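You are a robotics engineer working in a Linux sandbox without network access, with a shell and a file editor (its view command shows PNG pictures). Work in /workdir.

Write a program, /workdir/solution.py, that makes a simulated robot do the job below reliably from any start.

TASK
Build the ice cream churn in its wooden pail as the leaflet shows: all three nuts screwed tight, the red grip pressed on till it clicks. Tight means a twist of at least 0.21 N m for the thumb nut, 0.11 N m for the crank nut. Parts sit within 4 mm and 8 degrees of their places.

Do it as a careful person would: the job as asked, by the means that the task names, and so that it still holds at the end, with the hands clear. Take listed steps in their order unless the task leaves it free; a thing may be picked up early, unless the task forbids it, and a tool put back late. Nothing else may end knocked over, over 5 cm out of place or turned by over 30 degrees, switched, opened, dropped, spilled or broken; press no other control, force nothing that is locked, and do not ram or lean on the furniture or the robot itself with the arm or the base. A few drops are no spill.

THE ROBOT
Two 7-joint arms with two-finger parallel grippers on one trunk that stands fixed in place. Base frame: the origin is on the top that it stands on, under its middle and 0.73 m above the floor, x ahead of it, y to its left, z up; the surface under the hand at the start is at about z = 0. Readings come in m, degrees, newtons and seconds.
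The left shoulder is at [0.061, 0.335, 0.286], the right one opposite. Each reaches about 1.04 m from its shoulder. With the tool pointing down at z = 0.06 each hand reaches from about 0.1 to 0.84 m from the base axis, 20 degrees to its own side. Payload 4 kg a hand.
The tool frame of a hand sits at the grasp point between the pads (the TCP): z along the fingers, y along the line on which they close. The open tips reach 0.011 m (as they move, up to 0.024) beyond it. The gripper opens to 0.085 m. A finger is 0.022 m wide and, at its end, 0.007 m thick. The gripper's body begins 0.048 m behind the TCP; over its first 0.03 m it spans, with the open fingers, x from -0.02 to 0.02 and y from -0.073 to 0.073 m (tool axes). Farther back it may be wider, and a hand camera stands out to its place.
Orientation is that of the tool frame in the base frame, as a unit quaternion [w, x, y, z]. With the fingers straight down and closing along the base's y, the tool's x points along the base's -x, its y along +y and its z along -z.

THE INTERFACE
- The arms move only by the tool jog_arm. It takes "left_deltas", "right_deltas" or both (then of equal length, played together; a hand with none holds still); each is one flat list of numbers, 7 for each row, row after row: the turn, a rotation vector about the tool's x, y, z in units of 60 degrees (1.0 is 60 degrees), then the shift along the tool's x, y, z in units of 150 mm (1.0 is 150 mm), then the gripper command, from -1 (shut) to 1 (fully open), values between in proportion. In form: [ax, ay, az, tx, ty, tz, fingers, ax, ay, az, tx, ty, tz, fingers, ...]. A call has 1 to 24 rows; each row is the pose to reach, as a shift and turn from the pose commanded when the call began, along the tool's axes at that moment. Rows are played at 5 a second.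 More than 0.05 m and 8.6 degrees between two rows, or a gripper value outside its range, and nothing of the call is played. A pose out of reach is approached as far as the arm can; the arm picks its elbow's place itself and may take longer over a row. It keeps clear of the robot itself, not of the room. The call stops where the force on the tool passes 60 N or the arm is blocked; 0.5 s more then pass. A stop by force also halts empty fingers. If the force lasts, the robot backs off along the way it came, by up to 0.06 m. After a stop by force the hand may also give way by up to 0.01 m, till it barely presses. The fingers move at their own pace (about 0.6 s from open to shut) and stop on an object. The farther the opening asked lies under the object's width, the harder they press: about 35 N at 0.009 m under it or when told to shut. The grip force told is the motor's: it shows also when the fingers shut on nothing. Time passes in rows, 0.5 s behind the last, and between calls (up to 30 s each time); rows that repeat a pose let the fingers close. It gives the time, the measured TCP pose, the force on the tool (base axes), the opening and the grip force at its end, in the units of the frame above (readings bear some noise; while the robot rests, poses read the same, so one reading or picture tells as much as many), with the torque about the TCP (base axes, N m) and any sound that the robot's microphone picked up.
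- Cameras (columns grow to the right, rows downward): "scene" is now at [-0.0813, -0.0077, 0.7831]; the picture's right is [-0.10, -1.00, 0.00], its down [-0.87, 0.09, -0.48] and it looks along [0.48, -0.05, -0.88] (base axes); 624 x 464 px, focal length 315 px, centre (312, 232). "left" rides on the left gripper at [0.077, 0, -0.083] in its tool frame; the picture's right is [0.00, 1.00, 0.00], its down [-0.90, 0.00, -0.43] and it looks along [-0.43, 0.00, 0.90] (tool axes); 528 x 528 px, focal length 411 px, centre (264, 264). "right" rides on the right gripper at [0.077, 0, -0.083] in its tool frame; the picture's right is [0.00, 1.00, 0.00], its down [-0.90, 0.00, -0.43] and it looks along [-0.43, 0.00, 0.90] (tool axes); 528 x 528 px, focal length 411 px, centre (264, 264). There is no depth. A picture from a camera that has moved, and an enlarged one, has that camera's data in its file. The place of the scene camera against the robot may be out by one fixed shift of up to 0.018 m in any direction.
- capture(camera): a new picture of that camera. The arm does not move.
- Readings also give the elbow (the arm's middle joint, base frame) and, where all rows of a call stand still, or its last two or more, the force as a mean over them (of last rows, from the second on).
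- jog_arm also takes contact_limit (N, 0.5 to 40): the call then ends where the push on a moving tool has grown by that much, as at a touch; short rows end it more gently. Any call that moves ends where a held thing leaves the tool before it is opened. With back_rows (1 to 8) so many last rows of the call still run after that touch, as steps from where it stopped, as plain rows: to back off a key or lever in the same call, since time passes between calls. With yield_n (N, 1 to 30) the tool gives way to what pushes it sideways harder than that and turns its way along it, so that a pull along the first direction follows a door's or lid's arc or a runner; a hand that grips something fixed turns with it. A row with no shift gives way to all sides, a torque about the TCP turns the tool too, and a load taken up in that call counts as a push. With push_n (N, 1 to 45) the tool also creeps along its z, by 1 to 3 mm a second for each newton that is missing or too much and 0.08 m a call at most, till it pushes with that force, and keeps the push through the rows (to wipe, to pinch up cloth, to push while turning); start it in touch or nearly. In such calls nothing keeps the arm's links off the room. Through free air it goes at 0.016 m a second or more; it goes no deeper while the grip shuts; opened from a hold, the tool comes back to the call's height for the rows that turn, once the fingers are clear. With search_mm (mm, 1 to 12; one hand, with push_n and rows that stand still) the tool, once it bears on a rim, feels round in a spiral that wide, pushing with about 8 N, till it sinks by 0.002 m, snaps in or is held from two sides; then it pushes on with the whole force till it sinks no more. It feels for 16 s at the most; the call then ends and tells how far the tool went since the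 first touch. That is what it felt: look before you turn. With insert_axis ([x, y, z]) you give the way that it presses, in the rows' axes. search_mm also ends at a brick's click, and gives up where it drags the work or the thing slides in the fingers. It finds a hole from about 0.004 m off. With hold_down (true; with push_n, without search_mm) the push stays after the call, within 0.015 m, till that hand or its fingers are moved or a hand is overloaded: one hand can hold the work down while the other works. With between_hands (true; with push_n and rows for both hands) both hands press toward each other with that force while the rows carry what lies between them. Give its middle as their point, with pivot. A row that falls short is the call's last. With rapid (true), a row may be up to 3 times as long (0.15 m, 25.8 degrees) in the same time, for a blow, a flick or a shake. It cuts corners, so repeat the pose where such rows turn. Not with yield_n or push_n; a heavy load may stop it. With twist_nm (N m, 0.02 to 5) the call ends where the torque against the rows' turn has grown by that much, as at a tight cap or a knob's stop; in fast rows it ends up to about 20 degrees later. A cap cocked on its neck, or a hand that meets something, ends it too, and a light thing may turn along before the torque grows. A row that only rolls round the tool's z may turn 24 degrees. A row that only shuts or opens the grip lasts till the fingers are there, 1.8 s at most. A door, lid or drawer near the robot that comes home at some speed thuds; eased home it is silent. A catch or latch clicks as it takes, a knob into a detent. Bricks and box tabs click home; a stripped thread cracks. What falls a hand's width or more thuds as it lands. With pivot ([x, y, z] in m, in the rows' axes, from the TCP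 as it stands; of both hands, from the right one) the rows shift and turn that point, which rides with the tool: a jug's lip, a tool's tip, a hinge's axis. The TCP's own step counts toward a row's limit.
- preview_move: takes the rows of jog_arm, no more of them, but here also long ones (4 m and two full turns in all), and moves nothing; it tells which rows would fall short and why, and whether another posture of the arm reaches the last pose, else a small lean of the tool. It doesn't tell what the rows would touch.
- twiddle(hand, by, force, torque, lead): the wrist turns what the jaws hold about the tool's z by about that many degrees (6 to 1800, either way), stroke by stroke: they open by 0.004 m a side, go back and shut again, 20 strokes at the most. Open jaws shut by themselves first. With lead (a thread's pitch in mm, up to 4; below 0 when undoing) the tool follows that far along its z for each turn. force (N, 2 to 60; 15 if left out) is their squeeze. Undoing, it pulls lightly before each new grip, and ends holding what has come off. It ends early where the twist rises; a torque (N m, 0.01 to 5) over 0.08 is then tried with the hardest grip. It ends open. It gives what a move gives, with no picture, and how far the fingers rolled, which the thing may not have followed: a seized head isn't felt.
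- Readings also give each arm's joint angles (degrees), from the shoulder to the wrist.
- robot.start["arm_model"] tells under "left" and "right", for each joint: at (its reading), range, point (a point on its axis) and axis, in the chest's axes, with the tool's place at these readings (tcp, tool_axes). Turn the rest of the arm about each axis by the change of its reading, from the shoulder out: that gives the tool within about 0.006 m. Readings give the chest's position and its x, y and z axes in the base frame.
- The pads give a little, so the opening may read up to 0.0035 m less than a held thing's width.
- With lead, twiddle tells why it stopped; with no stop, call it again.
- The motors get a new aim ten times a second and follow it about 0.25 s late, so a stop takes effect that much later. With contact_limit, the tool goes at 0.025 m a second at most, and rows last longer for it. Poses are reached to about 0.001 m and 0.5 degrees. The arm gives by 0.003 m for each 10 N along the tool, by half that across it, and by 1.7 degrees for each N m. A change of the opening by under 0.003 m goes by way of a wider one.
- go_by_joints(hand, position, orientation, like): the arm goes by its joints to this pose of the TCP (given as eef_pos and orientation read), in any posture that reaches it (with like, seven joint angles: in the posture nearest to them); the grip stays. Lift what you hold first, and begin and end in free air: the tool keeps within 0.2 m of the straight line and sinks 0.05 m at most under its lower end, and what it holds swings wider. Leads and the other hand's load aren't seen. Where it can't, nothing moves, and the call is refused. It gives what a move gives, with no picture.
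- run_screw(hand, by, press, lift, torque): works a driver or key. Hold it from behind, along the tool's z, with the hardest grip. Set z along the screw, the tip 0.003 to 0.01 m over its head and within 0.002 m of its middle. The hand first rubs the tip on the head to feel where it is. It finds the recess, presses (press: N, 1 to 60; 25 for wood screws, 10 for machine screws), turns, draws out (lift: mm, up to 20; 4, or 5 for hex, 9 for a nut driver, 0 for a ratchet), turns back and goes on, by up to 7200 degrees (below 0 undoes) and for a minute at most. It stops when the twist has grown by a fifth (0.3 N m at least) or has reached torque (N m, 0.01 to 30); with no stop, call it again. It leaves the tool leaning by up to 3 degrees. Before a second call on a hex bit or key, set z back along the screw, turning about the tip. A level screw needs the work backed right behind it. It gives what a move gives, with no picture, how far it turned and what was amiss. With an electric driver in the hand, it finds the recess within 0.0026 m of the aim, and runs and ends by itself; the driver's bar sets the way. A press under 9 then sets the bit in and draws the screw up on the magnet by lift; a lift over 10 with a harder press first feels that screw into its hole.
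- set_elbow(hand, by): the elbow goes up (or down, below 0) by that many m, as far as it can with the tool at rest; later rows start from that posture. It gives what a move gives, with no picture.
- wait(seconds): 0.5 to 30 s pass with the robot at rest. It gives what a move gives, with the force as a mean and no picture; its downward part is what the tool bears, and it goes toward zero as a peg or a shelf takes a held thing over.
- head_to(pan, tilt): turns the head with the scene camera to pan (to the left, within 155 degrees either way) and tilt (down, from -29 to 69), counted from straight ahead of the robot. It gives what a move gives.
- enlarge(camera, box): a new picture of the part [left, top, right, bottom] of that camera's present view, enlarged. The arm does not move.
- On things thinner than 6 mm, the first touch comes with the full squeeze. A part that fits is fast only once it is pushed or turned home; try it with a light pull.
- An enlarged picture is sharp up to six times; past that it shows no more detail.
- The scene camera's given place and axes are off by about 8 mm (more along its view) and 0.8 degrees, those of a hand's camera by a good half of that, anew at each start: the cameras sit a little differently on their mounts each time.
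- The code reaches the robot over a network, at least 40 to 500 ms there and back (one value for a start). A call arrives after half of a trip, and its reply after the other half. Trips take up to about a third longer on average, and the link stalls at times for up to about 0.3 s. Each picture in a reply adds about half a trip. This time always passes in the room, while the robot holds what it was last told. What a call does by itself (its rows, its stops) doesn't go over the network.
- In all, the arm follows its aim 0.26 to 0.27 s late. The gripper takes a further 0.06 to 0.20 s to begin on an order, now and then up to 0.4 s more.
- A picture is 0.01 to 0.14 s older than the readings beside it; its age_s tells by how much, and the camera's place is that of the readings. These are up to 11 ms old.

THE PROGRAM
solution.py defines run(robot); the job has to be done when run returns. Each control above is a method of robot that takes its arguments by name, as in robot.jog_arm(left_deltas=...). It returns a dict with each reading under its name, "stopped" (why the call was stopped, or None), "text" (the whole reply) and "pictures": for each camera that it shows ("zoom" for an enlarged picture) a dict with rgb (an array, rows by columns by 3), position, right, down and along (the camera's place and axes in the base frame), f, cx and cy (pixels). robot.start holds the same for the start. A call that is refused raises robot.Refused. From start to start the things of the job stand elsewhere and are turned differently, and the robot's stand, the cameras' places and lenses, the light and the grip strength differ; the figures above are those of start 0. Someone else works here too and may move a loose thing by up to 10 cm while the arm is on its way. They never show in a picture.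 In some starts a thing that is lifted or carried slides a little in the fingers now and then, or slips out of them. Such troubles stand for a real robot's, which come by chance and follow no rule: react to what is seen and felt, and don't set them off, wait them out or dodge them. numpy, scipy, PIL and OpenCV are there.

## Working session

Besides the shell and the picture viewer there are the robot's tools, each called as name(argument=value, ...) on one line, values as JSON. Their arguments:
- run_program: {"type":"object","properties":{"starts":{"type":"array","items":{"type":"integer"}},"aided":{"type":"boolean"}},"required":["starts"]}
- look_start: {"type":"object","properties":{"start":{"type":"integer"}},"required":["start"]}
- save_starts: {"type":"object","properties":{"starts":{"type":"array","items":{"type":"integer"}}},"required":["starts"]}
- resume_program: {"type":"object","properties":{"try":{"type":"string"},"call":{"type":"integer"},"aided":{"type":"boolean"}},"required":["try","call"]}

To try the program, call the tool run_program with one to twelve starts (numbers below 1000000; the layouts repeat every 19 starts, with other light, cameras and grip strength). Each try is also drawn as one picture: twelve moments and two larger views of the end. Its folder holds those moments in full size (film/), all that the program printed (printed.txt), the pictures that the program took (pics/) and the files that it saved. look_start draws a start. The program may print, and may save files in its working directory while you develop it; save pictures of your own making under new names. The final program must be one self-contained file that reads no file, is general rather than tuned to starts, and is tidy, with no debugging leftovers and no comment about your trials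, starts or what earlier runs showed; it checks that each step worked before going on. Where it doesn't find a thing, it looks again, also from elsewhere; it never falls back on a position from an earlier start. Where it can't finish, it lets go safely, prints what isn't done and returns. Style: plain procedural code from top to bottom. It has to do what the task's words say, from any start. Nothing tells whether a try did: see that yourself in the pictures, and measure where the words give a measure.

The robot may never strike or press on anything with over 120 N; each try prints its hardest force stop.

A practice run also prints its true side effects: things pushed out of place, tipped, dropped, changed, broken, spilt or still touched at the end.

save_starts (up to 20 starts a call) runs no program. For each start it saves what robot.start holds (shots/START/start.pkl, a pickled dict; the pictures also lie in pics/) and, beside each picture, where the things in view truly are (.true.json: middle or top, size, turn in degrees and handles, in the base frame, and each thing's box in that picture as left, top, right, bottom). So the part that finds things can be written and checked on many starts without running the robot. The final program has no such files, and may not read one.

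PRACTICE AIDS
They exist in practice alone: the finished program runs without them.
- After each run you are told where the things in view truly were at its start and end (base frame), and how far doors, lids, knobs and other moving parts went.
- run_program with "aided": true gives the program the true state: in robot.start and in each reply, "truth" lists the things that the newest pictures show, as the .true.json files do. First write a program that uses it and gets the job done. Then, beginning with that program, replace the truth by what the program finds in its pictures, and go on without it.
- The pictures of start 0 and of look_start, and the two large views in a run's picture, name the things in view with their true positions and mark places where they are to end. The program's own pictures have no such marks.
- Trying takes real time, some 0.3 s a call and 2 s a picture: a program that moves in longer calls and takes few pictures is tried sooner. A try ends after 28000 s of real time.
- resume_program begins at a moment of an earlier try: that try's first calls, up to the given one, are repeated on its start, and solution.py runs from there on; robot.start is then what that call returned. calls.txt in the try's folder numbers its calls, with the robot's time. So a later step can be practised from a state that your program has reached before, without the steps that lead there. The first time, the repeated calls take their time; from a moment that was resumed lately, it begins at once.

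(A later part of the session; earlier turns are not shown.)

```bash
cd /workdir; cat src/h_survey.py
```

```text
# ---------------------------------------------------------------- looking over the table


def lattice(centre, radius, step, height=0.015):
    line = np.arange(-radius, radius + step, step)
    offsets = np.array([(x, y, 0) for x in line for y in line if np.hypot(x, y) <= radius])
    return offsets + (centre[0], centre[1], height)


def blockers_but(*but):
    """What may hide a thing: the other things and the robot's fixed parts."""
    robot = TRUNK + column_of("left") + column_of("right")
    others = standing(*but) + [t for t in things(state="held") if not any(t is b for b in but)]
    return [(t["solids"], t["T"]) for t in others] + [(robot, np.eye(4))]


def in_sight(view, cells, blockers=()):
    return unhidden(view, cells, blockers) & (norm(cells - view["pose"][:3, 3]) < 0.72)


def go_to_look(hand, cells, need, centre, radius, height=0.33, roll=None):
    """Goes to a pose over the centre, with the wrist near this roll, from which many of the needed cells show."""
    dice, here, options = rig["dice"], reading(hand, "joint angles"), []
    for _ in range(400 if roll is None else 1500):
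        spot = pose((*centre[:2], height + 0.07 * dice.random()), 360 * dice.random())
        T = pose(apply(spot, (radius * dice.random() ** 0.5, 0, 0)), 360 * dice.random(), dice.uniform(-10, 35))
        T = T @ POINTING_DOWN
        q = joints_for(hand, T)
        if q is not None and joint_room(hand, q) > 12 and (roll is None or abs(q[6] - roll) < 20):
            options.append((T, q, 1 / (1 + np.abs(q - here).max() / 400)))
    options.sort(key=lambda o: -o[2] * need @ in_sight(eye_of(hand, o[0]), cells))
    far_arm = balls_of(other(hand), reading(other(hand), "joint angles"))
    options = [(T, q, ease) for T, q, ease in options[:80]
               if min(arm_room(hand, q, FULL_GAP), between(balls_of(hand, q), far_arm)) > 0.04][:40]
    options.sort(key=lambda o: -o[2] * need @ in_sight(eye_of(hand, o[0]), cells, blockers_but()))
    for patience in (0, 5):
        for T, _, _ in options[:12]:
            if hand_room(T, FULL_GAP, standing(), 0.04) >= 0.04 and route_to(hand, T, 0, patience):
                return travel(hand, T)
    raise Trouble(f"the {hand} hand has no place to look from")


def cover(hand, centre, radius, reach, count, views=(), rolls=None):
    """New pictures of the table round the centre, most of all where the given views show little of it."""
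    cells, new = lattice(centre, radius, radius / 12), []
    blockers = blockers_but()
    free = np.min([distance_to(solids, apply(inverse(T), cells)) for solids, T in blockers], axis=0) > 0.005
    cells = cells[free & (cells[:, 0] > -0.08)]
    times = sum((in_sight(view, cells, blockers) for view in views), np.zeros(len(cells)))
    for roll in rolls or [None] * count:
        go_to_look(hand, cells, 0.3 ** times, centre, reach, roll=roll)
        new.append(take(hand))
        times += in_sight(new[-1], cells, blockers)
    return new


def round_of_rolls(hand, *rolls):
    """The rolls, beginning on the side where the wrist is now."""
    return rolls if reading(hand, "joint angles")[6] < 0 else rolls[::-1]


def matched_rays(views):
    """Pairs of views with the rays, in each camera's own axes, to spots that both show."""
    sift, pairs = cv2.SIFT_create(2500, contrastThreshold=0.02), []
    for view in views:
        if "spots" not in view["cache"]:
            grey = cv2.normalize(cv2.cvtColor(view["rgb"], cv2.COLOR_RGB2GRAY), None, 0, 255, cv2.NORM_MINMAX)
            spots, marks = sift.detectAndCompute(grey, open_mask(view).astype(np.uint8))
            pixels = np.array([spot.pt for spot in spots]).reshape(-1, 2) - 0.25
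            view["cache"]["spots"] = rays_of(dict(view, pose=np.eye(4)), pixels), marks
    for a, b in itertools.combinations([view for view in views if len(view["cache"]["spots"][0]) > 10], 2):
        (rays_a, marks_a), (rays_b, marks_b) = a["cache"]["spots"], b["cache"]["spots"]
        good = [(m.queryIdx, m.trainIdx) for m, n in cv2.BFMatcher().knnMatch(marks_a, marks_b, 2)
                if m.distance < 0.75 * n.distance]
        if len(good) >= 5:
            pairs.append((a, b, rays_a[np.array(good)[:, 0]], rays_b[np.array(good)[:, 1]]))
    return pairs


def set_mount(hand, mount, views):
    rig["mount"][hand] = mount
    for view in views:
        view["pose"] = view["given"] @ rig["mount"][view["camera"]]


def calibrate_on_spots(hand, views):
    """Finds how the hand's camera sits on its mount, so that rays to the same spot meet. Returns the spots."""
    pairs = matched_rays(views)

    def meet(x):
        out = []
        for a, b, rays_a, rays_b in pairs:
            A, B = (view["given"] @ twist(x) if view["camera"] == hand else view["pose"] for view in (a, b))
            u, v, step = rays_a @ A[:3, :3].T, rays_b @ B[:3, :3].T, B[:3, 3] - A[:3, 3]
            across = np.cross(u, v)
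            depth = (np.cross(step, v) * across).sum(1) / norm(across) ** 2
            out.append(np.c_[across @ step / norm(across), norm(across), depth, A[:3, 3] + u * depth[:, None]])
        return np.vstack(out)

    x, usual = np.zeros(6), np.array([0.005] * 3 + [0.008] * 3)
    for bound in (0.025, 0.005, 0.002, 0.001):
        miss, angle, depth, _, _, z = meet(x).T if pairs else np.zeros((6, 0))
        keep = (np.abs(miss) < bound) & (angle > 0.1) & (depth > 0.1) & (z > -0.05) & (z < 0.3)
        if keep.sum() < 20:
            return np.zeros((0, 3))
        x = least_squares(lambda y: np.r_[meet(y)[keep, 0] / bound * 4, y / usual], x, loss="cauchy", x_scale=usual).x
    set_mount(hand, twist(x), views)
    say("mount", hand, (x[:3] * 1e3).round(2), np.degrees(x[3:]).round(3), keep.sum(), np.median(abs(miss[keep])).round(5))  #DBG
    return meet(x)[keep, 3:]


def calibrate_on_things(hand, views):
    """Settles the camera's mount together with the places of the things, on their edges in all the views."""
    marks = [t for t in standing() if t["kind"] in PARTS and t["kind"] not in ("pack", "slat")]
    spread = np.array([0.003] * 3 + [0.005] * 3 + [0.003, 0.003, 0.02] * len(marks))
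    seen = [(k, view, *visible_edges(view, t["solids"], t["T"], blockers_but(t), 0.003))
            for k, t in enumerate(marks) for view in views]
    seen, moved = [entry for entry in seen if len(entry[2]) >= 10], np.zeros(len(spread))
    for reach in (0.004, 0.003, 0.002, 0.002, 0.001, 0.001, 0.001) if seen else ():
        slopes, misses = [], []
        for k, view, points, tangents in seen:
            T = marks[k]["T"]
            miss, across = edge_misses(view, T, points, tangents, reach)
            rows = np.zeros((len(points), len(spread)))
            rows[:, :6] = -slopes_in(view["pose"], apply(T, points), across)
            rows[:, 6 + 3 * k:9 + 3 * k] = slopes_in(pose(T[:3, 3]), apply(T, points), across)[:, [0, 1, 5]]
            slopes.append(rows)
            misses.append(miss)
        change, support = robust_step(np.vstack(slopes), np.vstack(misses), spread, moved)
        moved += change
        set_mount(hand, rig["mount"][hand] @ twist(change[:6]), views)
        for thing, (dx, dy, turn) in zip(marks, change[6:].reshape(-1, 3)):
            place = thing["T"][:3, 3]
            thing["T"] = pose(place + (dx, dy, 0), np.degrees(turn)) @ shifted(thing["T"], -place)
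    say("mount change", hand, (moved[:3] * 1e3).round(2), np.degrees(moved[3:6]).round(3), len(seen), round(support, 2))  #DBG


def find_leaflets(spots):
    """Leaflets are flat sheets of spots that lean back by 30 degrees; the wall is close behind them."""
    found, spots = [], spots[spots[:, 2] > 0.02]
    for thing in standing():
        spots = spots[distance_to(thing["solids"], apply(inverse(thing["T"]), spots)) > 0.012]
    spots = spots[np.unique(np.round(spots / 0.008), axis=0, return_index=True)[1]]
    while len(spots) > 25:
        best = np.zeros(len(spots), bool), 0
        for yaw in np.arange(-100, 100, 0.5):
            depth = spots @ about("z", yaw)[:, 0] - spots[:, 2] * np.tan(np.radians(30))
            counts, bounds = np.histogram(depth, np.arange(0, 2, 0.003))
            on = np.abs(depth - bounds[np.argmax(counts[1:] + counts[:-1]) + 1]) < 0.004
            best = max(best, (on, yaw), key=lambda b: b[0].sum())
        on, yaw = best
        local = spots @ about("z", yaw)
        along = np.sort(local[on, 1])
        along = max(np.split(along, np.flatnonzero(np.diff(along) > 0.04) + 1), key=len)
        if len(along) < 25 or np.ptp(along) < 0.06 or np.ptp(local[on, 2]) < 0.08:
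            break
        foot = np.median(local[on, 0] - local[on, 2] * np.tan(np.radians(30)))
        T = pose(yaw=yaw) @ pose((foot, (along[0] + along[-1]) / 2, 0))
        sheet = [box(5, 0, 10, 1000 * (np.ptp(along) + 2 * np.clip(0.405 - np.ptp(along), 0, 0.025)), 0, 300)]
        found += [new_thing("leaflet", T @ pose(pitch=30), "fixed", sheet),
                  new_thing("wall", T, "fixed", [box(415, 0, 500, 3000 if not found else 400, -100, 1500)])]
        spots = spots[distance_to(sheet, apply(inverse(T @ pose(pitch=30)), spots)) > 0.02]
        say("leaflet", T[:2, 3], yaw, np.ptp(along).round(3), len(along))  #DBG
    return found


def make_way(hand, postures):
    """Folds the other arm away, unless it is well clear of this one in all these postures."""
    idle, busy = other(hand), np.vstack([balls_of(hand, q) for q in postures])
    now = between(balls_of(idle, reading(idle, "joint angles")), busy)
    if now > 0.13:
        return
    options, side = [], 1 if idle == "left" else -1
    for direction, radius in itertools.product(range(-60, 21 if idle == "left" else 141, 20), (FOLDED[0], 0.32)):
        T = folded_pose(idle, side * direction, radius)
        q = joints_for(idle, T)
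        room = min(between(balls_of(idle, q), busy), 0.16) - (abs(direction) / 90 + 8 * (radius - FOLDED[0])) * 0.012
        if room > now and min(hand_room(T, FULL_GAP, standing(), 0.03), arm_room(idle, q, FULL_GAP)) >= 0.03:
            options.append((room, T))
    for _, T in sorted(options, key=lambda o: -o[0])[:6]:
        if route_to(idle, T, 0):
            return travel(idle, T)


def withdraw(hand):
    """Lifts the hand clear of the work and folds the arm up over its own foot."""
    rise(hand, 0.36 - tool(hand)[2, 3])
    travel(hand, folded_pose(hand, bearing(tool(hand)[:3, 3] - rig["arm"][hand]["shoulder"])))


def rise(hand, height):
    """Moves the hand straight up by that much, or as far as the arm goes."""
    T = aim_of(hand)
    for h in np.arange(height, 0.005, -0.02):
        q = joints_for(hand, raised(T, h))
        if q is not None and joint_room(hand, q) > 2:
            return jog(hand, [raised(T, h)])


def look_closely(hand, points, enlarged=True):
    """Three pictures of the points, with the wrist rolled far each way."""
    views, centre = [], points.mean(0)
    for roll in round_of_rolls(hand, -110, 0, 110):
        go_to_look(hand, points, np.ones(len(points)), centre, 0.22, max(0.24, centre[2] + 0.17), roll)
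        margin = np.vstack([points + offset for offset in 0.025 * np.vstack([np.eye(3), -np.eye(3)])])
        views.append(take_close(hand, margin) if enlarged else take(hand))
    return views


def survey():
    """Calibrates the right hand's camera and finds the parts and what stands near them."""
    hand = "right"
    head = camera_pose(rig["robot"].start["pictures"]["scene"])
    centre = (head[:3, 3] - head[:3, 2] * head[2, 3] / head[2, 2] + tool(hand)[:3, 3]) / 2
    rise(hand, 0.36 - tool(hand)[2, 3])
    withdraw("left")
    views = cover(hand, centre, 0.36, 0.13, 5, rolls=round_of_rolls(hand, -130, -65, 0, 65, 130))
    learn_grey(views, lattice(centre, 0.3, 0.03))
    for radius in (0.45, 0.6, 0.8):
        calibrate_on_spots(hand, views)
        find(["pail"], views, centre, radius)
        if things("pail"):
            break
        views += cover(hand, centre, radius, 0.13, 4, views)
    else:
        raise Trouble("the pail was not found")
    pail = things("pail")[0]
    centre = pail["T"][:3, 3]
    views += look_closely(hand, apply(pail["T"], pail["skin"][::20]), False)
    views += cover(hand, centre, 0.52, 0.3, 6, views)
    learn_grey(views, lattice(centre, 0.4, 0.03))
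    spots = calibrate_on_spots(hand, views)
    find_all(views, centre, 0.56)
    calibrate_on_things(hand, views)
    world["things"] += find_leaflets(spots)
    world.update(views=views, field=np.array([t["T"][:2, 3] for t in world["things"] if t["kind"] in PARTS]))
    rig["calibrated"] = {hand}
    pail["state"] = "placed"
    keep_state("survey")  #DBG
    find_missing(views, centre, 0.6)


def missing_parts():
    return [kind for kind in PARTS if len(things(kind)) < PARTS[kind]]
```

```bash
cd /workdir; cat src/i_plan.py
```

```text
# ---------------------------------------------------------------- choosing how to move a part

# Where the fingertips hold a part (x, y, z), its width there (all mm), the yaw of the hand, and a cost.
HOLDS = {
    "pack": [(0, 0, 73, 22, 0, 0), (0, 0, 73, 45.5, 90, 1.5)],
    "can": [(0, 47.4, 94, 3.8, 0, 0)],
    "dasher": [(0, 0, 135, 13.7, 0, 0)],
    "slat": [(2.5, 0, 80, 5, 0, 0), (2.5, 0, 85, 5, 0, 1.5)],
    "lid": [(0, 0, 19.5, 29.4, 0, 0)],
    "bridge": [(0, 0, 2.5, 38, 0, 0), (36, 0, 2.5, 38, 0, 0.7), (70, 0, 2.5, 38, 0, 2)],
    "thumb nut": [(0, 0, 5, 29.6, 0, 0)],
    "bush": [(0, 0, 13.7, 30, 0, 0), (0, 0, 9, 30, 0, 1)],
    "crank": [(0, 0, 3, 25.8, 0, 0), (32, 0, 2, 17.5, 0, 1.5), (0, 0, 10.5, 27.8, 90, 3)],
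    "crank nut": [(0, 0, 5, 28, 0, 0)],
    "grip": [(0, 0, 21, 24.3, 0, 0), (0, 0, 28, 24.3, 0, 1)],
}
# The same for a part that lies anyhow, but with a point on the line on which the pads close.
LINES = {
    "pack": [(0, 0, z, width, yaw, abs(z - 50) / 25) for z in (25, 47, 68) for width, yaw in ((22, 0), (45.5, 90))],
    "can": [(0, 47.4, 99, 3.8, 0, 0)],
    "dasher": [(0, 0, 135, 13.7, 0, 0.5), (0, 0, 105, 13.7, 0, 0)],
    "slat": [(0, 0, z, width, yaw, 0) for z in (12, 55, 80) for width, yaw in ((5, 0), (19.7, 90))],
    "lid": [(0, 0, 22, 29.4, 0, 0)],
    "bridge": [(x, 0, 7.5, 38, 0, x / 40) for x in (0, 36, 70)],
    "thumb nut": [(0, 0, 12, 29.6, 0, 0)],
    "bush": [(0, 0, 16, 30, 0, 0)],
    "crank": [(0, 0, 8, 25.8, 0, 0), (32, 0, 4.5, 17.5, 0, 0), (62, 0, 30, 7.9, 0, 2), (62, 0, 30, 7.9, 90, 2)],
    "crank nut": [(0, 0, 12, 28, 0, 0)],
    "grip": [(0, 0, 30, 24.3, 0, 0)],
}
# The tool's pose in the part's frame as it comes and once it holds, the width held, openings to come with, and a cost.
Grasp = collections.namedtuple("Grasp", "approach hold width gaps cost")
# For each kind: the part that it goes on, its seats there, the height of its foot when seated, the heights over that
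# at which it meets the first and the last rim, and how far over the seat it may be let go.
Seat = collections.namedtuple("Seat", "base places height first last drop")
SEATS = {
    "pack": Seat("pail", [pose(yaw=a) @ pose((0.0648, 0, 0), 90) for a in range(30, 360, 60)], 0.012, 0.095, 0.014, 0.02),
    "can": Seat("pail", [pose()], 0.012, 0.095, 0.014, 0.004),
    "dasher": Seat("can", [pose()], 0.016, 0.104, 0.01, 0.0),
    "slat": Seat("dasher", [pose((0.0317, 0, 0)), pose((-0.0317, 0, 0))], 0.02, 0.1, 0.0125, 0.012),
    "lid": Seat("dasher", [pose()], 0.112, 0.09, 0.008, 0.006),
    "bridge": Seat("pail", [pose()], 0.15, 0.052, 0.012, 0.003),
    "thumb nut": Seat("pail", [pose((0.101, 0, 0)), pose((-0.101, 0, 0))], 0.1723, 0.0067, 0.0057, 0.0),
    "bush": Seat("dasher", [pose()], 0.1525, 0.0495, 0.0125, 0.009),
    "crank": Seat("dasher", [pose()], 0.1715, 0.0305, 0.012, 0.002),
    "crank nut": Seat("dasher", [pose()], 0.1935, 0.0085, 0.007, 0.0),
    "grip": Seat("crank", [pose((0.062, 0, 0))], 0.1805, 0.0375, 0.008, 0.0),
}
AWKWARD = 16
CENTRED_BY = {"lid": "can", "bush": "bridge"}


def key_of(T):
    return (np.round(T[:3], 4) + 0.0).tobytes()


def turns_of(kind):
    """The yaws by which a part can be turned and still be held, or seated, in the same way."""
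    return range(0, 360, 15 if kind == "dasher" else SYMMETRY.get(kind, 15))


def openings(width, skew=0):
    return [min(width + more + abs(skew) * 0.0006, FULL_GAP) for more in (0.024, 0.014, 0.008)]


@functools.cache
def grasps_of(kind):
    """The ways to hold an upright part. The fingers may come askew to flat sides, and turn the part as they close."""
    grasps, part = {}, [new_thing(kind, np.eye(4))]
    skews = (0, -15, 15, -30, 30) if kind in ("pack", "crank") else (0,)
    for hold, flip, pitch, skew in itertools.product(HOLDS[kind], (0, 180), range(-60, 76, 15), skews):
        x, y, tip, width, yaw, cost = hold
        tips, width = np.array([x, y, max(tip, 1.5 + 11 * abs(np.sin(np.radians(pitch))))]) / 1e3, width / 1e3
        back, gaps = POINTING_DOWN @ pose((0, 0, -reach_of_tips(width))), openings(width, skew)
        A, G = pose(tips, yaw + flip + skew, pitch) @ back, pose(tips, yaw + flip, pitch) @ back
        if room_of(*hand_shape(gaps[1]), A, part, 0.01) > 0.001:
            for turn in (pose(yaw=spin) for spin in turns_of(kind)):
                grasps[key_of(turn @ A)] = Grasp(turn @ A, turn @ G, width, gaps, cost + abs(skew) / 6)
    return list(grasps.values())


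@functools.cache
def all_round_grasps(kind):
    """The ways to hold a part from any side, the better the more of it lies between the pads."""
    grasps, part = {}, [new_thing(kind, np.eye(4))]
    pad = np.array([(x, 0, -z) for x in np.arange(-0.0105, 0.011, 0.001) for z in np.arange(0.0005, 0.03, 0.001)])
    for line, flip, pitch, beyond in itertools.product(LINES[kind], (0, 180), range(0, 360, 15), (-9, -5, -1, 2, 5, 9)):
        *point, width = np.array(line[:4]) / 1e3
        tips = pose(point, line[4] + flip, pitch) @ POINTING_DOWN @ pose((0, 0, beyond / 1e3))
        G, gaps = tips @ pose((0, 0, -reach_of_tips(width))), openings(width)
        touch = min((distance_to(SHAPES[kind], apply(tips, pad + (0, side * max(width / 2 - 0.0012, 0), 0))) < 0.0005).sum()
                    for side in (-1, 1))
        if touch >= 25 and room_of(*hand_shape(gaps[1]), G, part, 0.01) > 0.001:
            for turn in (pose(yaw=spin) for spin in turns_of(kind)):
                grasps[key_of(turn @ G)] = Grasp(turn @ G, turn @ G, width, gaps, 30 / np.sqrt(touch) + line[5])
    return list(grasps.values())


def height_to_clear(thing, T, within):
    """How far the thing at T must rise to be well over all that stands near it."""
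    skin, tallest = apply(T, thing["skin"]), 0.0
    low, high = skin.min(0) - within, skin.max(0) + within
    for neighbour in standing(thing):
        points = apply(neighbour["T"], neighbour["skin"])
        near = ((points > low) & (points < high))[:, :2].all(1)
        if near.any() and neighbour["kind"] in SHAPES:
            tallest = max(tallest, points[near, 2].max())
    return tallest + 0.02 - skin[:, 2].min()


def reach_cost(hand, T):
    q = joints_for(hand, T) if T[2, 2] < 0.1 else None
    if q is None or joint_room(hand, q * [0, 0, 0, 1, 0, 0, 0]) < 4:
        return np.inf
    return abs(q[6]) / 150 + (180 - tilt_of(T)) / 24


def over_table(T, width):
    """Whether the closed pads stay over the table with the tool at T."""
    return apply(T, (0, 0, reach_of_tips(width)))[2] - np.abs(T[2, :2]) @ (0.011, width / 2 + 0.007) > 0.0008


def station(hand, T, gap, others, tops, least, drop=0.0):
    """How the hand can come straight down to T, or to at most drop over it; None if it cannot.

    It starts from as near to the higher of the tops as the arm allows.
    """
    stop = next((h for h in np.arange(0, drop + 1e-6, 0.001) if hand_room(raised(T, h), gap, others, 0.004) >= least), None)
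    if stop is None:
        return None
    height, tightest = stop + 0.004, 0.012
    while height < max(tops):
        room = hand_room(raised(T, height), gap, others)
        if room < least:
            return None
        height, tightest = height + max(room, 0.005), min(tightest, room)
    for top in np.linspace(max(tops), tops[0], 1 + int(np.ceil((max(tops) - tops[0]) / 0.03))):
        posture = posture_for(hand, [raised(T, h) for h in np.linspace(stop, top, 4)], gap)
        if posture:
            return dict(gap=gap, top=top, stop=stop, swivel=posture[0],
                        cost=posture[1] + (0.012 - tightest) * 200 + stop * 60 + (max(tops) - top) * 40)
    return None


def pick_station(hand, part, grasp):
    """The station for taking a part. Where the part itself is in the way, the hand comes the last bit along its axis."""
    T, tops = part["T"] @ grasp.approach, (0.05, max(0.08, height_to_clear(part, part["T"], 0.06)))
    if hand_room(part["T"] @ grasp.hold, grasp.width, standing(part), 0.002) < 0.0005:
        return None
    for gap in grasp.gaps:
        found, lead = station(hand, T, gap, standing(part), tops, 0.002), np.eye(4)
        if found and any(hand_room(raised(T, h), gap, [part]) < 0.001 for h in (0.01, 0.02, 0.035, 0.05)):
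            lead = pose((0, 0, -0.05))
            found = station(hand, T @ lead, gap, standing(), tops, 0.002)
        if found:
            eye = eye_of(hand, raised(T @ lead, found["top"]))
            seen = unhidden(eye, outline_of(part), blockers_but(part))
            return dict(found, lead=lead, cost=found["cost"] + (grasp.gaps[0] - gap) * 100 + 6 * (1 - seen.mean()) ** 2)
    return None


def place_station(hand, part, goal, G, width, depth, drop):
    """The station for a part held at G that has to sink by depth from where it can first touch."""
    tops = depth + 0.02, max(0.05, height_to_clear(part, goal, 0.15))
    return station(hand, goal @ G, width + (0.005 if width < 0.01 else 0.008), standing(part), tops, 0.001, drop)


def plan_move(parts, grasps, goals, depth, drop):
    """The easiest way to take one of the parts to one of the goals, which come with costs; or None."""
    reach, stations, options = {}, {}, []

    def quick(hand, T, width):
        key = hand, key_of(T)
        if key not in reach:
            reach[key] = reach_cost(hand, T) if over_table(T, width) else np.inf
        return reach[key]

    for hand, grasp, part in itertools.product(HANDS, grasps, parts):
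        bias = 0 if hand == "right" else 2 if hand in rig["calibrated"] else 5
        begin = bias + grasp.cost + quick(hand, part["T"] @ grasp.approach, grasp.width)
        unspin = pose(yaw=0 if part["kind"] in SYMMETRY else 90 - bearing(grasp.hold[:3, 1]))
        for goal, more in [(goal @ unspin, more) for goal, more in goals if begin < np.inf]:
            end = more + quick(hand, raised(goal @ grasp.hold, drop / 2), grasp.width)
            options += [(begin + end, hand, part, grasp, goal)] * int(end < np.inf)
    best = None
    for bound, hand, part, grasp, goal in sorted(options, key=lambda option: option[0]):
        if best and bound >= best["cost"] - 0.3:
            break
        start, end = (hand, "pick", key_of(part["T"] @ grasp.approach)), (hand, "place", key_of(goal @ grasp.hold))
        if start not in stations and stations.get(end, True):
            stations[start] = pick_station(hand, part, grasp)
        if end not in stations and stations.get(start):
            stations[end] = place_station(hand, part, goal, grasp.hold, grasp.width, depth, drop)
        if stations.get(start) and stations.get(end):
            cost = bound + stations[start]["cost"] + stations[end]["cost"]
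            if not best or cost < best["cost"]:
                best = dict(cost=cost, hand=hand, part=part, grasp=grasp, goal=goal, pick=stations[start],
                            place=stations[end])
    return best


def base_of(kind):
    return things(SEATS[kind].base, "placed")[0]


def free_seats(kind):
    """The seats of this kind that are still empty, the one nearest to the right arm's foot first."""
    base = base_of(kind)["T"]
    seats = [pose((*base[:2, 3], SEATS[kind].height), yaw_of(base)) @ seat for seat in SEATS[kind].places]
    seats = [S for S in seats if all(norm(S[:2, 3] - t["T"][:2, 3]) > 0.025 for t in things(kind, "placed"))]
    seats.sort(key=lambda S: norm(S[:2, 3] - rig["arm"]["right"]["shoulder"][:2]))
    return seats[::-1] if kind == "slat" else seats


def outward_at(place, hand="right"):
    return bearing(place - rig["arm"][hand]["shoulder"])


def plan_seating(kind, parts):
    seat = free_seats(kind)[0]
    goals = [(seat @ pose(yaw=turn), 0) for turn in ((0, 180) if kind == "crank" else turns_of(kind))]
    if kind == "dasher":
        goals = [(goal, abs(wrap(yaw_of(goal) - outward_at(seat[:3, 3]), 180)) / 45) for goal, _ in goals]
    return plan_move(parts, grasps_of(kind), goals, SEATS[kind].first, SEATS[kind].drop)


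def free_slots():
    slots = [holder["T"] @ slot for holder in things("holder") for slot in HOLDER_SLOTS]
    return [S for S in slots if all(apart(S, slat["T"]) > 0.01 for slat in things("slat", "loose"))]


def free_spots(part):
    """A few roomy places, easy for the right arm, within the stretch of table on which the parts were found."""
    cells = lattice(world["field"].mean(0), 0.5, 0.025, 0.01)
    cells = cells[(np.c_[cells[:, :2], np.ones(len(cells))] @ ConvexHull(world["field"]).equations.T).max(1) < 0]
    room = np.min([distance_to(solids, apply(inverse(T), cells + UP * height))
                   for solids, T in blockers_but(part) for height in (0, 0.1)], axis=0)
    stretch = norm(cells[:, :2] - rig["arm"]["right"]["shoulder"][:2])
    merit = np.minimum(room, 0.14) - 0.3 * np.maximum(np.abs(stretch - 0.45) - 0.12, 0)
    merit, spots = merit + 0.01 * rig["dice"].random(len(cells)), []
    merit[norm(cells - middle_of(part)) < 0.05] -= 0.05
    for _ in range(4):
        spots.append(cells[merit.argmax()] * (1, 1, 0))
        merit[norm(cells - spots[-1]) < 0.1] = -9
    return spots


def plan_setting_down(part):
    """A move that stands the part upright in a free place or, failing that, lays it on its side there; or None."""
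    kind, T = part["kind"], part["T"]
    any_side = kind == "dasher" or kind not in SYMMETRY
    grasps = [g for g in all_round_grasps(kind) if not any_side or abs((T @ g.hold)[2, 1]) < 0.14]
    grasps += grasps_of(kind) if tilt_of(T) < 10 else []
    spots = [pose(spot, yaw) for spot in free_spots(part) for yaw in range(0, 360, 30)]
    side = next(rest for rest in rests_of(kind) if 50 < tilt_of(rest) < 130)
    sides = [side] if kind in SYMMETRY else [side, side @ pose(yaw=180)]
    for rests in ([np.eye(4)], sides):
        goals = [spot @ rest for spot in spots for rest in rests]
        goals = [goal for goal in goals if room_of(part["solids"], part["skin"], goal, standing(part), 0.02) > 0.015]
        if kind == "slat" and rests is not sides:
            goals = free_slots()
        plan = plan_move([part], grasps, [(goal, 0) for goal in goals], 0.02 * (kind == "slat"), 0)
        if plan:
            return plan
    return None


def ways_to_take(part):
    """In how many ways a hand can take the upright part, counted up to three."""
    ways = (pick_station(hand, part, grasp) for hand in HANDS for grasp in sorted(grasps_of(part["kind"]), key=lambda g: g.cost)
            if reach_cost(hand, part["T"] @ grasp.approach) < np.inf)
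    return len(list(itertools.islice(filter(None, ways), 3)))


def shut_in_by(kind):
    """A loose part that would be hard to take once the next seat of this kind is filled, or None."""
    everything, seat = world["things"], free_seats(kind)[0]
    for part in things(state="loose"):
        if part["kind"] != kind or PARTS[kind] > 1:
            if norm(part["T"][:2, 3] - seat[:2, 3]) < 0.22 and not part.get("tried early"):
                world["things"] = everything + [new_thing(kind, seat, "placed")]
                after = ways_to_take(part)
                world["things"] = everything
                if after < 3 and after < ways_to_take(part):
                    part["tried early"] = True
                    return part
    return None


def in_the_way_of(part):
    """The movable part that most keeps the hand from this one, or None."""
    movable = [t for t in standing(part) if can_be_taken(t) and apart(t["T"], part["T"]) < 0.25]
    everything = world["things"]
    world["things"] = [t for t in everything if not any(t is m for m in movable)]
    plan = plan_setting_down(part) if movable else None
    world["things"] = everything
    if plan is None:
        return None
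    T, gap = part["T"] @ plan["grasp"].approach, plan["pick"]["gap"]
    return min(movable, key=lambda t: min(hand_room(raised(T, h), gap, [t], 0.05) for h in (0, 0.02, 0.04, 0.07)))
```

```bash
cd /workdir; cat src/j_build.py
```

```text
# ---------------------------------------------------------------- looking again


def outline_of(thing, T=None):
    return apply(thing["T"] if T is None else T, thing["skin"][::5])


def share_in_sight(thing, view):
    """The share of the thing's edges that neither the frame nor another thing keeps from the view."""
    eye = apply(inverse(thing["T"]), view["pose"][:3, 3])
    points = edges_of(thing["solids"], eye, 0.004)[0]
    points = points[~hidden_by(thing["solids"], points, eye)]
    return float(unhidden(view, apply(thing["T"], points), blockers_but(thing)).mean())


def refitted(thing, views, reaches=(0.004, 0.002, 0.001)):
    """The thing's pose with its place and yaw corrected from the views, or None if they do not bear it out."""
    T, support = fit_level(thing, views, thing["T"], reaches)
    say("  refit", thing["kind"], "v", views[0]["n"], ((T - thing["T"])[:2, 3] * 1e3).round(2), round(wrap(yaw_of(T) - yaw_of(thing["T"])), 1), "sup", round(support, 2), "seen", round(share_in_sight(thing, views[0]), 2))  #DBG
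    return T if support > 0.6 else None


def refit(thing, views, reaches=(0.004, 0.002, 0.001)):
    """Corrects the pose of a thing from the views. Returns whether they bear it out."""
    T = refitted(thing, views, reaches)
    if T is not None:
        set_pose(thing, T)
    return T is not None


def forget(thing):
    """Strikes a thing, and what sits on it, from the known things."""
    for rider in [t for t in world["things"] if t["on"] is thing]:
        forget(rider)
    world["things"] = [t for t in world["things"] if t is not thing]


def give_up_place(thing):
    """Ends the step because a thing is no longer where it was."""
    world["last seen"] = middle_of(thing)
    forget(thing["on"] if thing["on"] and thing["on"]["kind"] == "holder" else thing)
    raise Trouble(f"the {thing['kind']} is not where it was")


def check_surroundings(hand, part):
    """Makes sure that the part and the loose things near it still stand where they stood."""
    view = take(hand)
    if not refit(part, [view]):
        give_up_place(part)
    for thing in standing(part):
        if thing["state"] == "loose" and apart(thing["T"], part["T"]) < 0.15 + thing["size"]:
            if share_in_sight(thing, view) > 0.7 and refitted(thing, [view]) is None:
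                give_up_place(thing)


def can_be_taken(thing):
    return thing["state"] == "loose" or thing["kind"] == "pack" and not things("can", "placed")


def places_for(kind):
    """The free seats of the kind, if their base is there, and the slats' free slots."""
    seats = free_seats(kind) if things(SEATS[kind].base, "placed") else []
    return seats + (free_slots() if kind == "slat" else [])


def sits_in(kind, T, place, slack=0.0):
    """Whether a part at T sits in that place; slack is how much lower it may be."""
    off = inverse(place) @ T
    turned = kind in SYMMETRY and kind != "dasher" and abs(wrap(yaw_of(off), 180)) > 6
    return norm(off[:2, 3]) < 0.0035 and -0.004 - slack < off[2, 3] < 0.003 and tilt_of(off) < 5 and not turned


def add_part(kind, T):
    """Takes note of a part that was found, which may have come to sit in its seat."""
    part = new_thing(kind, T)
    for place in places_for(kind):
        if sits_in(kind, T, place):
            part["T"] = pose((*T[:2, 3], place[2, 3]), yaw_of(T))
            if any(apart(place, slot) < 0.001 for slot in free_slots()):
                part["on"] = things("holder")[0]
            else:
                part.update(state="placed", on=base_of(kind))
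    say("FOUND", kind, part["state"], show(part["T"]))  #DBG
    world["things"].append(part)


def hand_to_look_at(place):
    """Readies the hand that can best look at a place: the right one, unless the left is much nearer."""
    right, left = (norm(place[:2] - rig["arm"][hand]["shoulder"][:2]) for hand in HANDS)
    hand = "left" if right > max(0.7, left + 0.1) else "right"
    stretch = np.clip(left if hand == "left" else right, 0.3, 0.6)
    make_way(hand, [joints_for(hand, folded_pose(hand, outward_at(place, hand) + turn, stretch)) for turn in (-20, 0, 20)])
    if hand not in rig["calibrated"]:
        calibrate(hand, place)
    return hand


def find_missing(views, centre, radius):
    """Takes a close look wherever the views hint at a missing part, and notes the parts that are borne out."""
    find(["holder"], views, centre, radius)
    for kind in missing_parts():
        while kind in missing_parts():
            score, T = best_pose(kind, views, centre, radius, places_for(kind))
            say("hint", kind, round(score, 2), T is not None and show(T))  #DBG
            if score < 0.4:
                break
            points = outline_of(new_thing(kind, T))
            close = look_closely(hand_to_look_at(points.mean(0)), points)
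            score, T = best_pose(kind, close, points.mean(0), 0.04, places_for(kind))
            say("close", kind, "v", close[0]["n"], round(score, 2), T is not None and show(T))  #DBG
            if score < 0.66:
                break
            add_part(kind, T)


def follow_pail(views):
    """Corrects the pail's pose, with all that is in it; searches for it if it has been moved."""
    pail, everything = things("pail")[0], world["things"]
    if max(share_in_sight(pail, view) for view in views) < 0.15 or refit(pail, views):
        return
    world["things"] = [t for t in everything if t["state"] != "placed"]
    found = upright_ones("pail", views, area_round(views, pail["T"][:3, 3], 0.25), {})
    world["things"] = everything
    if found:
        T = max(found, key=lambda entry: entry[0])[2]
        set_pose(pail, pose(T[:3, 3], yaw_of(pail["T"]) + wrap(yaw_of(T) - yaw_of(pail["T"]), 180)))


def take_stock(centre):
    """Checks the things round a place, and looks for missing parts there and then farther and farther off."""
    for radius, count in ((0.2, 3), (0.35, 4), (0.65, 7), (0.65, 7)):
        hand = hand_to_look_at(centre)
        set_fingers(hand, FULL_GAP)
        views = cover(hand, centre, radius, 0.15 + radius / 3, count)
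        follow_pail(views)
        for thing in [t for t in standing() if can_be_taken(t) or t["kind"] == "holder"]:
            clear = [view for view in views if share_in_sight(thing, view) > 0.5]
            if len(clear) > 1 and norm(middle_of(thing) - centre) < radius + 0.1 and not refit(thing, clear):
                forget(thing)
        find_missing(views, centre, radius + 0.05)
        if not missing_parts():
            return
        if radius > 0.3:
            centre = things("pail")[0]["T"][:3, 3]
    raise Trouble("not found: " + ", ".join(missing_parts()))


def calibrate(hand, centre):
    """Calibrates the second hand's camera against the pictures of the first."""
    views = cover(hand, centre, 0.36, 0.15, 3, rolls=round_of_rolls(hand, -110, 0, 110))
    learn_grey(views, lattice(centre, 0.3, 0.03))
    calibrate_on_spots(hand, views + world["views"])
    calibrate_on_things(hand, views)
    rig["calibrated"].add(hand)


# ---------------------------------------------------------------- taking a part and putting it down


def lower(hand, way, limit=6):
    """Goes slowly through the poses, stopping at a touch. Returns how far from the last it ends."""
    length = sum(apart(a, b) for a, b in zip(way, way[1:]))
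    lead_in = int(np.ceil(apart(tool(hand), way[0]) / 0.02))
    if lead_in > 1:
        jog(hand, way[:1], step=0.02)
    reply = jog(hand, way, step=max(0.002, length / (23 - len(way))), contact_limit=limit)
    say("  lower", round(length * 1e3), "ends", ((tool(hand) - way[-1])[:3, 3] * 1e3).round(1), "F", reading(hand, "wrist_force"), bool(reply["stopped"]))  #DBG
    return apart(tool(hand), way[-1])


def holds(hand):
    """Whether the fingers are kept from closing as far as they are told."""
    return gap_of(hand) > rig["gap"][hand] + 0.0015


def check_hold(hand):
    part = rig["held"][hand]
    if not holds(hand) or abs(gap_of(hand) - part["width"]) > 0.004:
        raise Trouble(f"the {part['kind']} is not properly between the fingers")


def pick_up(plan):
    """Looks at the part from above and again with the fingers round it, takes it and lifts it."""
    hand, part, grasp, at = plan["hand"], plan["part"], plan["grasp"], plan["pick"]

    def before(height):
        return raised(part["T"] @ grasp.approach @ at["lead"], height)

    set_fingers(hand, at["gap"])
    travel(hand, before(at["top"]), at["swivel"])
    check_surroundings(hand, part)
    way = [before(at["top"])] + [before(0)] * int(at["lead"][2, 3] < 0)
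    short = lower(hand, way + [part["T"] @ grasp.approach])
    if short > 0.003 or not refit(part, [take_close(hand, outline_of(part))], (0.002, 0.001)):
        jog(hand, way[::-1])
        give_up_place(part)
    set_fingers(hand, max(grasp.width - 0.012, 0))
    error = inverse(tool(hand)) @ part["T"] @ grasp.approach
    part.update(state="held", on=None, width=grasp.width, origin=(part["T"], at),
                in_hand=pose(error[:3, 3] * (1, 0, 1)) @ inverse(grasp.hold))
    rig["held"][hand] = part
    say("  closed gap", round(gap_of(hand) * 1e3, 1), "force", reading(hand, "gripper_force"), show(error))  #DBG
    check_hold(hand)
    T = aim_of(hand)
    jog(hand, [raised(T, 0.01), raised(T, 0.02), raised(T, 0.035), raised(T, at["top"])], step=0.025)
    check_hold(hand)


def fit_in_hand(hand, view, jammed=False):
    """Corrects the pose of the held part where the view shows that it has slid or swung between the pads.

    Only edges that run from one pad to the other tell of that.
    """
    part, T = rig["held"][hand], view["tool"]
    frame, P = pose(apply(T, (0, 0, 0.015)), bearing(T[:3, 1]) - 90), T @ part["in_hand"]

    def attempt(sunk, swing):
        free, reaches = (0.0003, 0.0001, 0.005, 0, swing, 0), (0.005,) * (swing > 0) + (0.003, 0.0015, 0.001)
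        S, support = fit([view], part["solids"], raised(P, -sunk), free, reaches, (), 0.0005, frame, T[:3, 1])
        return support - 5 * apart(S, P) - (swing > 0) * (0.04 if jammed else 0.14), S

    merit, S = max((attempt(*start) for start in itertools.product((0, 0.005, 0.01), (0, 0.08))), key=lambda a: a[0])
    say("  in hand v", view["n"], show(inverse(frame) @ S @ inverse(P) @ frame), round(merit, 2))  #DBG
    if merit > 0.5 and (turn_between(S, P) > 0.5 or not -0.0015 < (S - P)[2, 3] < 0.0025):
        say("  SLID")  #DBG
        part["T"], part["in_hand"] = S, inverse(T) @ S


def let_go(hand, gap, top):
    """Opens the fingers a little and draws the hand straight up."""
    rig["held"][hand] = None
    set_fingers(hand, gap)
    T = aim_of(hand)
    jog(hand, [raised(T, 0.005), raised(T, 0.015), raised(T, 0.03), raised(T, max(top, 0.035))], step=0.025)


def put_down(hand, goal, at):
    """Carries the held part to a free place, lowers it till it touches, and lets go."""
    part = rig["held"][hand]

    def target(height):
        return raised(goal, height) @ inverse(part["in_hand"])

    travel(hand, target(at["top"]), at["swivel"])
    for attempt in range(3):
        fit_in_hand(hand, take_close(hand, outline_of(part, tool(hand) @ part["in_hand"])), attempt > 0)
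        short = lower(hand, [target(0.035), target(-0.004)], 4) - 0.004
        if not holds(hand):
            raise Trouble(f"the {part['kind']} has slipped out")
        if short < 0.008 or attempt == 2:
            break
        jog(hand, [target(0.035)])
    forget(part)
    let_go(hand, at["gap"], at["top"])
    add_part(part["kind"], goal)
    part = world["things"][-1]
    if not refit(part, [take_close(hand, outline_of(part))]):
        give_up_place(part)


def put_in(plan):
    """Carries the held part over its seat, looks at both, lowers it, lets go, and checks how it sits."""
    hand, part, at = plan["hand"], plan["part"], plan["place"]
    kind, pail = part["kind"], things("pail")[0]
    base, seat = base_of(kind), SEATS[kind]
    on_base = inverse(plan["base pose"]) @ plan["goal"]

    def goal():
        G = base["T"] @ on_base
        return G if kind in SYMMETRY else shifted(plan["goal"], (G - plan["goal"])[:3, 3])

    def target(height):
        return raised(goal(), height) @ inverse(part["in_hand"])

    travel(hand, target(at["top"]), at["swivel"])
    check_hold(hand)
    view = take(hand)
    fit_in_hand(hand, view)
    if not refit(pail, [view]) and share_in_sight(pail, view) > 0.2:
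        raise Trouble("the pail is not where it was")
    height = seat.first + 0.01
    for attempt in range(4):
        jog(hand, [target(height)], step=0.02)
        check_hold(hand)
        view = take_close(hand, np.vstack([outline_of(part, raised(goal(), h)) for h in (0, height)]))
        fit_in_hand(hand, view, attempt > 0)
        if kind == "thumb nut" or share_in_sight(base, view) > 0.35:
            refit(base, [view], (0.002, 0.001, 0.0005))
        aside = (things(CENTRED_BY.get(kind, seat.base))[0]["T"] - base["T"])[:3, 3] * (1, 1, 0)
        way = [target(seat.last + 0.004), shifted(target(seat.last + 0.001), aside)] if aside.any() else []
        T = shifted(target(at["stop"]), aside)
        lower(hand, [target(height), *way, raised(T, 0 if at["stop"] else -0.002)])
        check_hold(hand)
        if (tool(hand) - T)[2, 3] > seat.last / 2 and attempt >= 2:
            jog(hand, [], rest=2, push_n=6, search_mm=3, insert_axis=(-tool(hand)[2, :3]).tolist())
            rig["aim"][hand] = None
            check_hold(hand)
        say("  short", round((tool(hand) - T)[2, 3] * 1e3, 1))  #DBG
        if (tool(hand) - T)[2, 3] <= seat.last / 2:
            break
    else:
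        jog(hand, [target(at["top"])], step=0.02)
        raise Trouble(f"the {kind} does not go in")
    part.update(T=shifted(goal(), aside), state="placed", on=base)
    let_go(hand, at["gap"], at["top"] - at["stop"])
    if not is_seated(hand, part):
        give_up_place(part)


def is_seated(hand, part):
    """Looks whether the part sits where it is taken to be, and corrects its pose."""
    view = take_close(hand, outline_of(part))
    free = (0.001, 0.001, 0.003, 0.01, 0.01, 0.05 * (part["kind"] in SYMMETRY))
    T, support = fit([view], part["solids"], part["T"], free, (0.004, 0.002, 0.001), blockers_but(part))
    say("  seated v", view["n"], show(inverse(part["T"]) @ T), round(support, 2))  #DBG
    return support > 0.72 and sits_in(part["kind"], T, part["T"]) and refit(part, [view], (0.002, 0.001))


def get_ready_for(plan):
    """Takes the other arm out of the plan's way, and sees that the hand's camera is calibrated."""
    hand, part, grasp = plan["hand"], plan["part"], plan["grasp"]
    say("PLAN", part["kind"], hand, round(plan["cost"], 1), "at", show(part["T"]), "grasp", show(grasp.hold @ POINTING_DOWN), "to", show(plan["goal"]), plan["pick"], plan["place"])  #DBG
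    ends = ((part["T"] @ grasp.approach @ plan["pick"]["lead"], plan["pick"]), (plan["goal"] @ grasp.hold, plan["place"]))
    postures = [joints_for(hand, raised(T, h), at["swivel"]) for T, at in ends for h in (at["stop"], at["top"])]
    make_way(hand, postures + [np.mean(postures, axis=0)])
    if hand not in rig["calibrated"]:
        calibrate(hand, (part["T"] + plan["goal"])[:3, 3] / 2)


def move_aside(part, depth=0):
    """Stands the part in a free place, or takes a step toward that, or moves what keeps the hand from it."""
    plan = plan_setting_down(part)
    if plan is None:
        blocker = in_the_way_of(part) if depth < 2 else None
        if blocker is None:
            raise Trouble(f"the {part['kind']} cannot be reached")
        move_aside(blocker, depth + 1)
    else:
        get_ready_for(plan)
        pick_up(plan)
        put_down(plan["hand"], plan["goal"], plan["place"])


def seat_next(kind):
    """Takes a loose part of this kind to the next free seat, or does what has to come before that."""
    loose = things(kind, "loose")
    fallen = [t for t in loose if tilt_of(t["T"]) > 10 or t["T"][2, 3] > 0.004 and t["on"] is None]
    urgent = None if fallen else shut_in_by(kind)
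    if urgent and urgent["kind"] != kind:
        return move_aside(urgent)
    parts = fallen or ([urgent] if urgent else loose)
    plan = plan_seating(kind, [t for t in parts if tilt_of(t["T"]) <= 10])
    if plan is None:
        return move_aside(max(parts, key=lambda t: middle_of(t)[2]))
    if plan["cost"] > AWKWARD and (plan_setting_down(plan["part"]) or plan)["cost"] < plan["cost"] - 5:
        return move_aside(plan["part"])
    plan["base pose"] = base_of(kind)["T"].copy()
    get_ready_for(plan)
    pick_up(plan)
    put_in(plan)


# ---------------------------------------------------------------- turning things about their axes


def over(thing, tip, width, roll):
    """The right tool's pose with the fingertips at that height on the thing's axis, rolled clockwise."""
    place = thing["T"][:3, 3]
    return pose(place + UP * (tip + reach_of_tips(width)), outward_at(place) + 180 - roll) @ POINTING_DOWN


def come_over(T, gap):
    """Brings the right hand, opened to gap, to 6 cm over T."""
    q = joints_for("right", raised(T, 0.06))
    if q is None:
        raise Trouble("the right arm does not reach over the pail")
    make_way("right", [q])
    set_fingers("right", gap)
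    travel("right", raised(T, 0.06))


def come_round(thing, tip, width, roll):
    """Looks at the thing from above and lowers the open right hand round it."""
    come_over(over(thing, tip, width, roll), width + 0.013)
    refit(things("pail")[0], [take("right")])
    if not refit(thing, [take_close("right", outline_of(thing))], (0.002, 0.001)):
        raise Trouble(f"the {thing['kind']} is not to be seen in its place")
    T = over(thing, tip, width, roll)
    if lower("right", [raised(T, 0.06), T]) > 0.003:
        rise("right", 0.06)
        raise Trouble(f"the hand met something over the {thing['kind']}")


def roll_by(angle, gap=None, turn=23, pause=0, **options):
    """Rolls the right hand clockwise about its own axis, giving way sideways. Returns whether a twist stopped it."""
    T, count = aim_of("right"), int(np.ceil(abs(angle) / turn))
    way = [T] * pause + [T @ pose(yaw=angle * k / count) for k in range(1, count + 1)]
    reply = jog("right", way, gap, turn=24, yield_n=2, **options)
    return "torque grew" in (reply["stopped"] or "")


def find_turn(thing, solids, views):
    """Finds anew how a thing that spins on its axis is turned."""
    others = blockers_but(thing) + [([s for s in thing["solids"] if s not in solids], thing["T"])]
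    T = best_turn(thing["kind"], solids, views, thing["T"], others)
    period = SYMMETRY[thing["kind"]]
    say("  turn", thing["kind"], "v", views[0]["n"], round(wrap(yaw_of(T) - yaw_of(thing["T"]), period)))  #DBG
    set_pose(thing, thing["T"] @ pose(yaw=wrap(yaw_of(T) - yaw_of(thing["T"]), period)))
    refit(thing, views, (0.002, 0.001))


def look_at_drive():
    """Finds how the flats at the top of the dasher are turned."""
    dasher = things("dasher")[0]
    points = apply(dasher["T"], corners_of(DASHER[1]))
    find_turn(dasher, DASHER[1:2], look_closely(hand_to_look_at(points[0]), points))


def offer_slot():
    """Turns the dasher till an empty slot is on the side away from the right arm, and centres it in the can."""
    dasher, can = base_of("slat"), base_of("dasher")
    for _ in range(4):
        place = dasher["T"][:3, 3]
        angle = wrap(bearing(free_seats("slat")[0][:3, 3] - place) - outward_at(place))
        if abs(angle) < 25:
            return
        come_round(dasher, 0.135, 0.0137, -angle / 2)
        set_fingers("right", 0)
        jog("right", [raised(aim_of("right"), 0.002)])
        roll_by(angle)
        set_pose(dasher, pose((*can["T"][:2, 3], place[2]), yaw_of(dasher["T"]) - angle))
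        take("right")
        T = over(dasher, 0.135, 0.0137, angle / 2)
        lower("right", [raised(T, 0.002), raised(T, -0.001)])
        let_go("right", 0.027, 0.06)
        view = take_close("right", outline_of(dasher))
        if not refit(dasher, [view]):
            find_turn(dasher, DASHER[4:], [view])
    raise Trouble("the dasher does not turn")


# For each nut: its width, the height of its foot when tight, the push on it while it runs down, the twist that tells
# that it is down, and the twist to end with. The dasher spins freely unless it is pressed on its pivot.
Nut = collections.namedtuple("Nut", "width height push snug tight")
NUTS = {"thumb nut": Nut(0.0296, 0.165, 0, 0.1, 0.27), "crank nut": Nut(0.028, 0.1875, 11, 0.08, 0.14)}
STROKE = 200


def stroke(nut, push, torque, turn):
    """Grips the nut, turns it till the twist has grown by torque, and lets go. Returns the angle at which it stopped."""
    hand, size = "right", NUTS[nut["kind"]]
    here = aim_of(hand)
    level = pose((*here[:2, 3], size.height + 0.008 + reach_of_tips(size.width)), yaw_of(here @ POINTING_DOWN))
    jog(hand, [level @ POINTING_DOWN], 0, rest=3, yield_n=2)
    pushing = dict(push_n=push) if push else {}
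    if push:
        jog(hand, [], rest=3, **pushing)
    first = aim_of(hand)
    stopped = roll_by(min(STROKE, 18 * turn), turn=turn, twist_nm=torque, **pushing)
    turned = (yaw_of(first) - yaw_of(tool(hand)) + 20) % 360 - 20
    say("  stroke", push, torque, "p", (first[:3, 3] * 1e3).round(1), (tool(hand)[:3, 3] * 1e3).round(1), "turned", round(turned), stopped, "F", reading(hand, "wrist_force"), "Mz", reading(hand, "moment")[2], "q", reading(hand, "joint angles")[[2, 6]].round())  #DBG
    if push and not stopped:
        jog(hand, [raised(aim_of(hand), push * 0.0003)])
    set_fingers(hand, size.width + 0.013)
    roll_by(-turned)
    return turned if stopped else None


def screw(nut):
    """Runs the nut down its thread, then tightens it till it bears the full twist without turning on."""
    size = NUTS[nut["kind"]]
    come_round(nut, size.height + 0.008 - nut["T"][2, 3], size.width, -STROKE / 2)
    for _ in range(16):
        if stroke(nut, size.push, size.snug, 23) is not None:
            break
    push, tight = size.push and size.push + 3, False
    for _ in range(8):
        turned = stroke(nut, push, size.tight, 4)
        tight = turned is not None and turned < 15
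        if tight:
            break
        push += 2 * (push > 0 and turned is None)
    let_go("right", size.width + 0.013, 0.06)
    refit(things("pail")[0], [take("right")])
    nut["T"] = raised(nut["T"], size.height - nut["T"][2, 3])
    if not (is_seated("right", nut) and tight):
        raise Trouble(f"the {nut['kind']} does not tighten")
    nut["done"] = True


def align_crank():
    """Spins the crank by its nut, the way that tightens, till it lies along the bridge."""
    crank, nut = things("crank")[0], things("crank nut")[0]
    width = NUTS["crank nut"].width
    for _ in range(4):
        come_over(over(nut, 0.02, width, 0), width + 0.013)
        find_turn(crank, crank["solids"], [take("right")])
        angle = yaw_of(crank["T"]) - yaw_of(things("bridge")[0]["T"])
        if abs(wrap(angle, 180)) < 4:
            crank["done"], world["clicked"] = True, False
            return
        come_round(nut, 0.008, width, -(angle % 180) / 2)
        jog("right", [], 0, rest=3, yield_n=2)
        roll_by(angle % 180)
        set_pose(crank, crank["T"] @ pose(yaw=-(angle % 180)))
        let_go("right", width + 0.013, 0.06)
    raise Trouble("the crank does not come to lie along the bridge")


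def press_grip():
    """Presses on the grip with the closed fingertips till it clicks."""
    grip = things("grip")[0]
    for push in (10, 20, 30):
        if world["clicked"]:
            return
        come_over(over(grip, 0.046, 0, 0), 0)
        refit(grip, [take_close("right", outline_of(grip))], (0.002, 0.001))
        T = over(grip, 0.046, 0, 0)
        lower("right", [raised(T, 0.06), raised(T, -0.008)], push)
        rise("right", 0.06)
    if not world["clicked"]:
        raise Trouble("the grip does not click")
```

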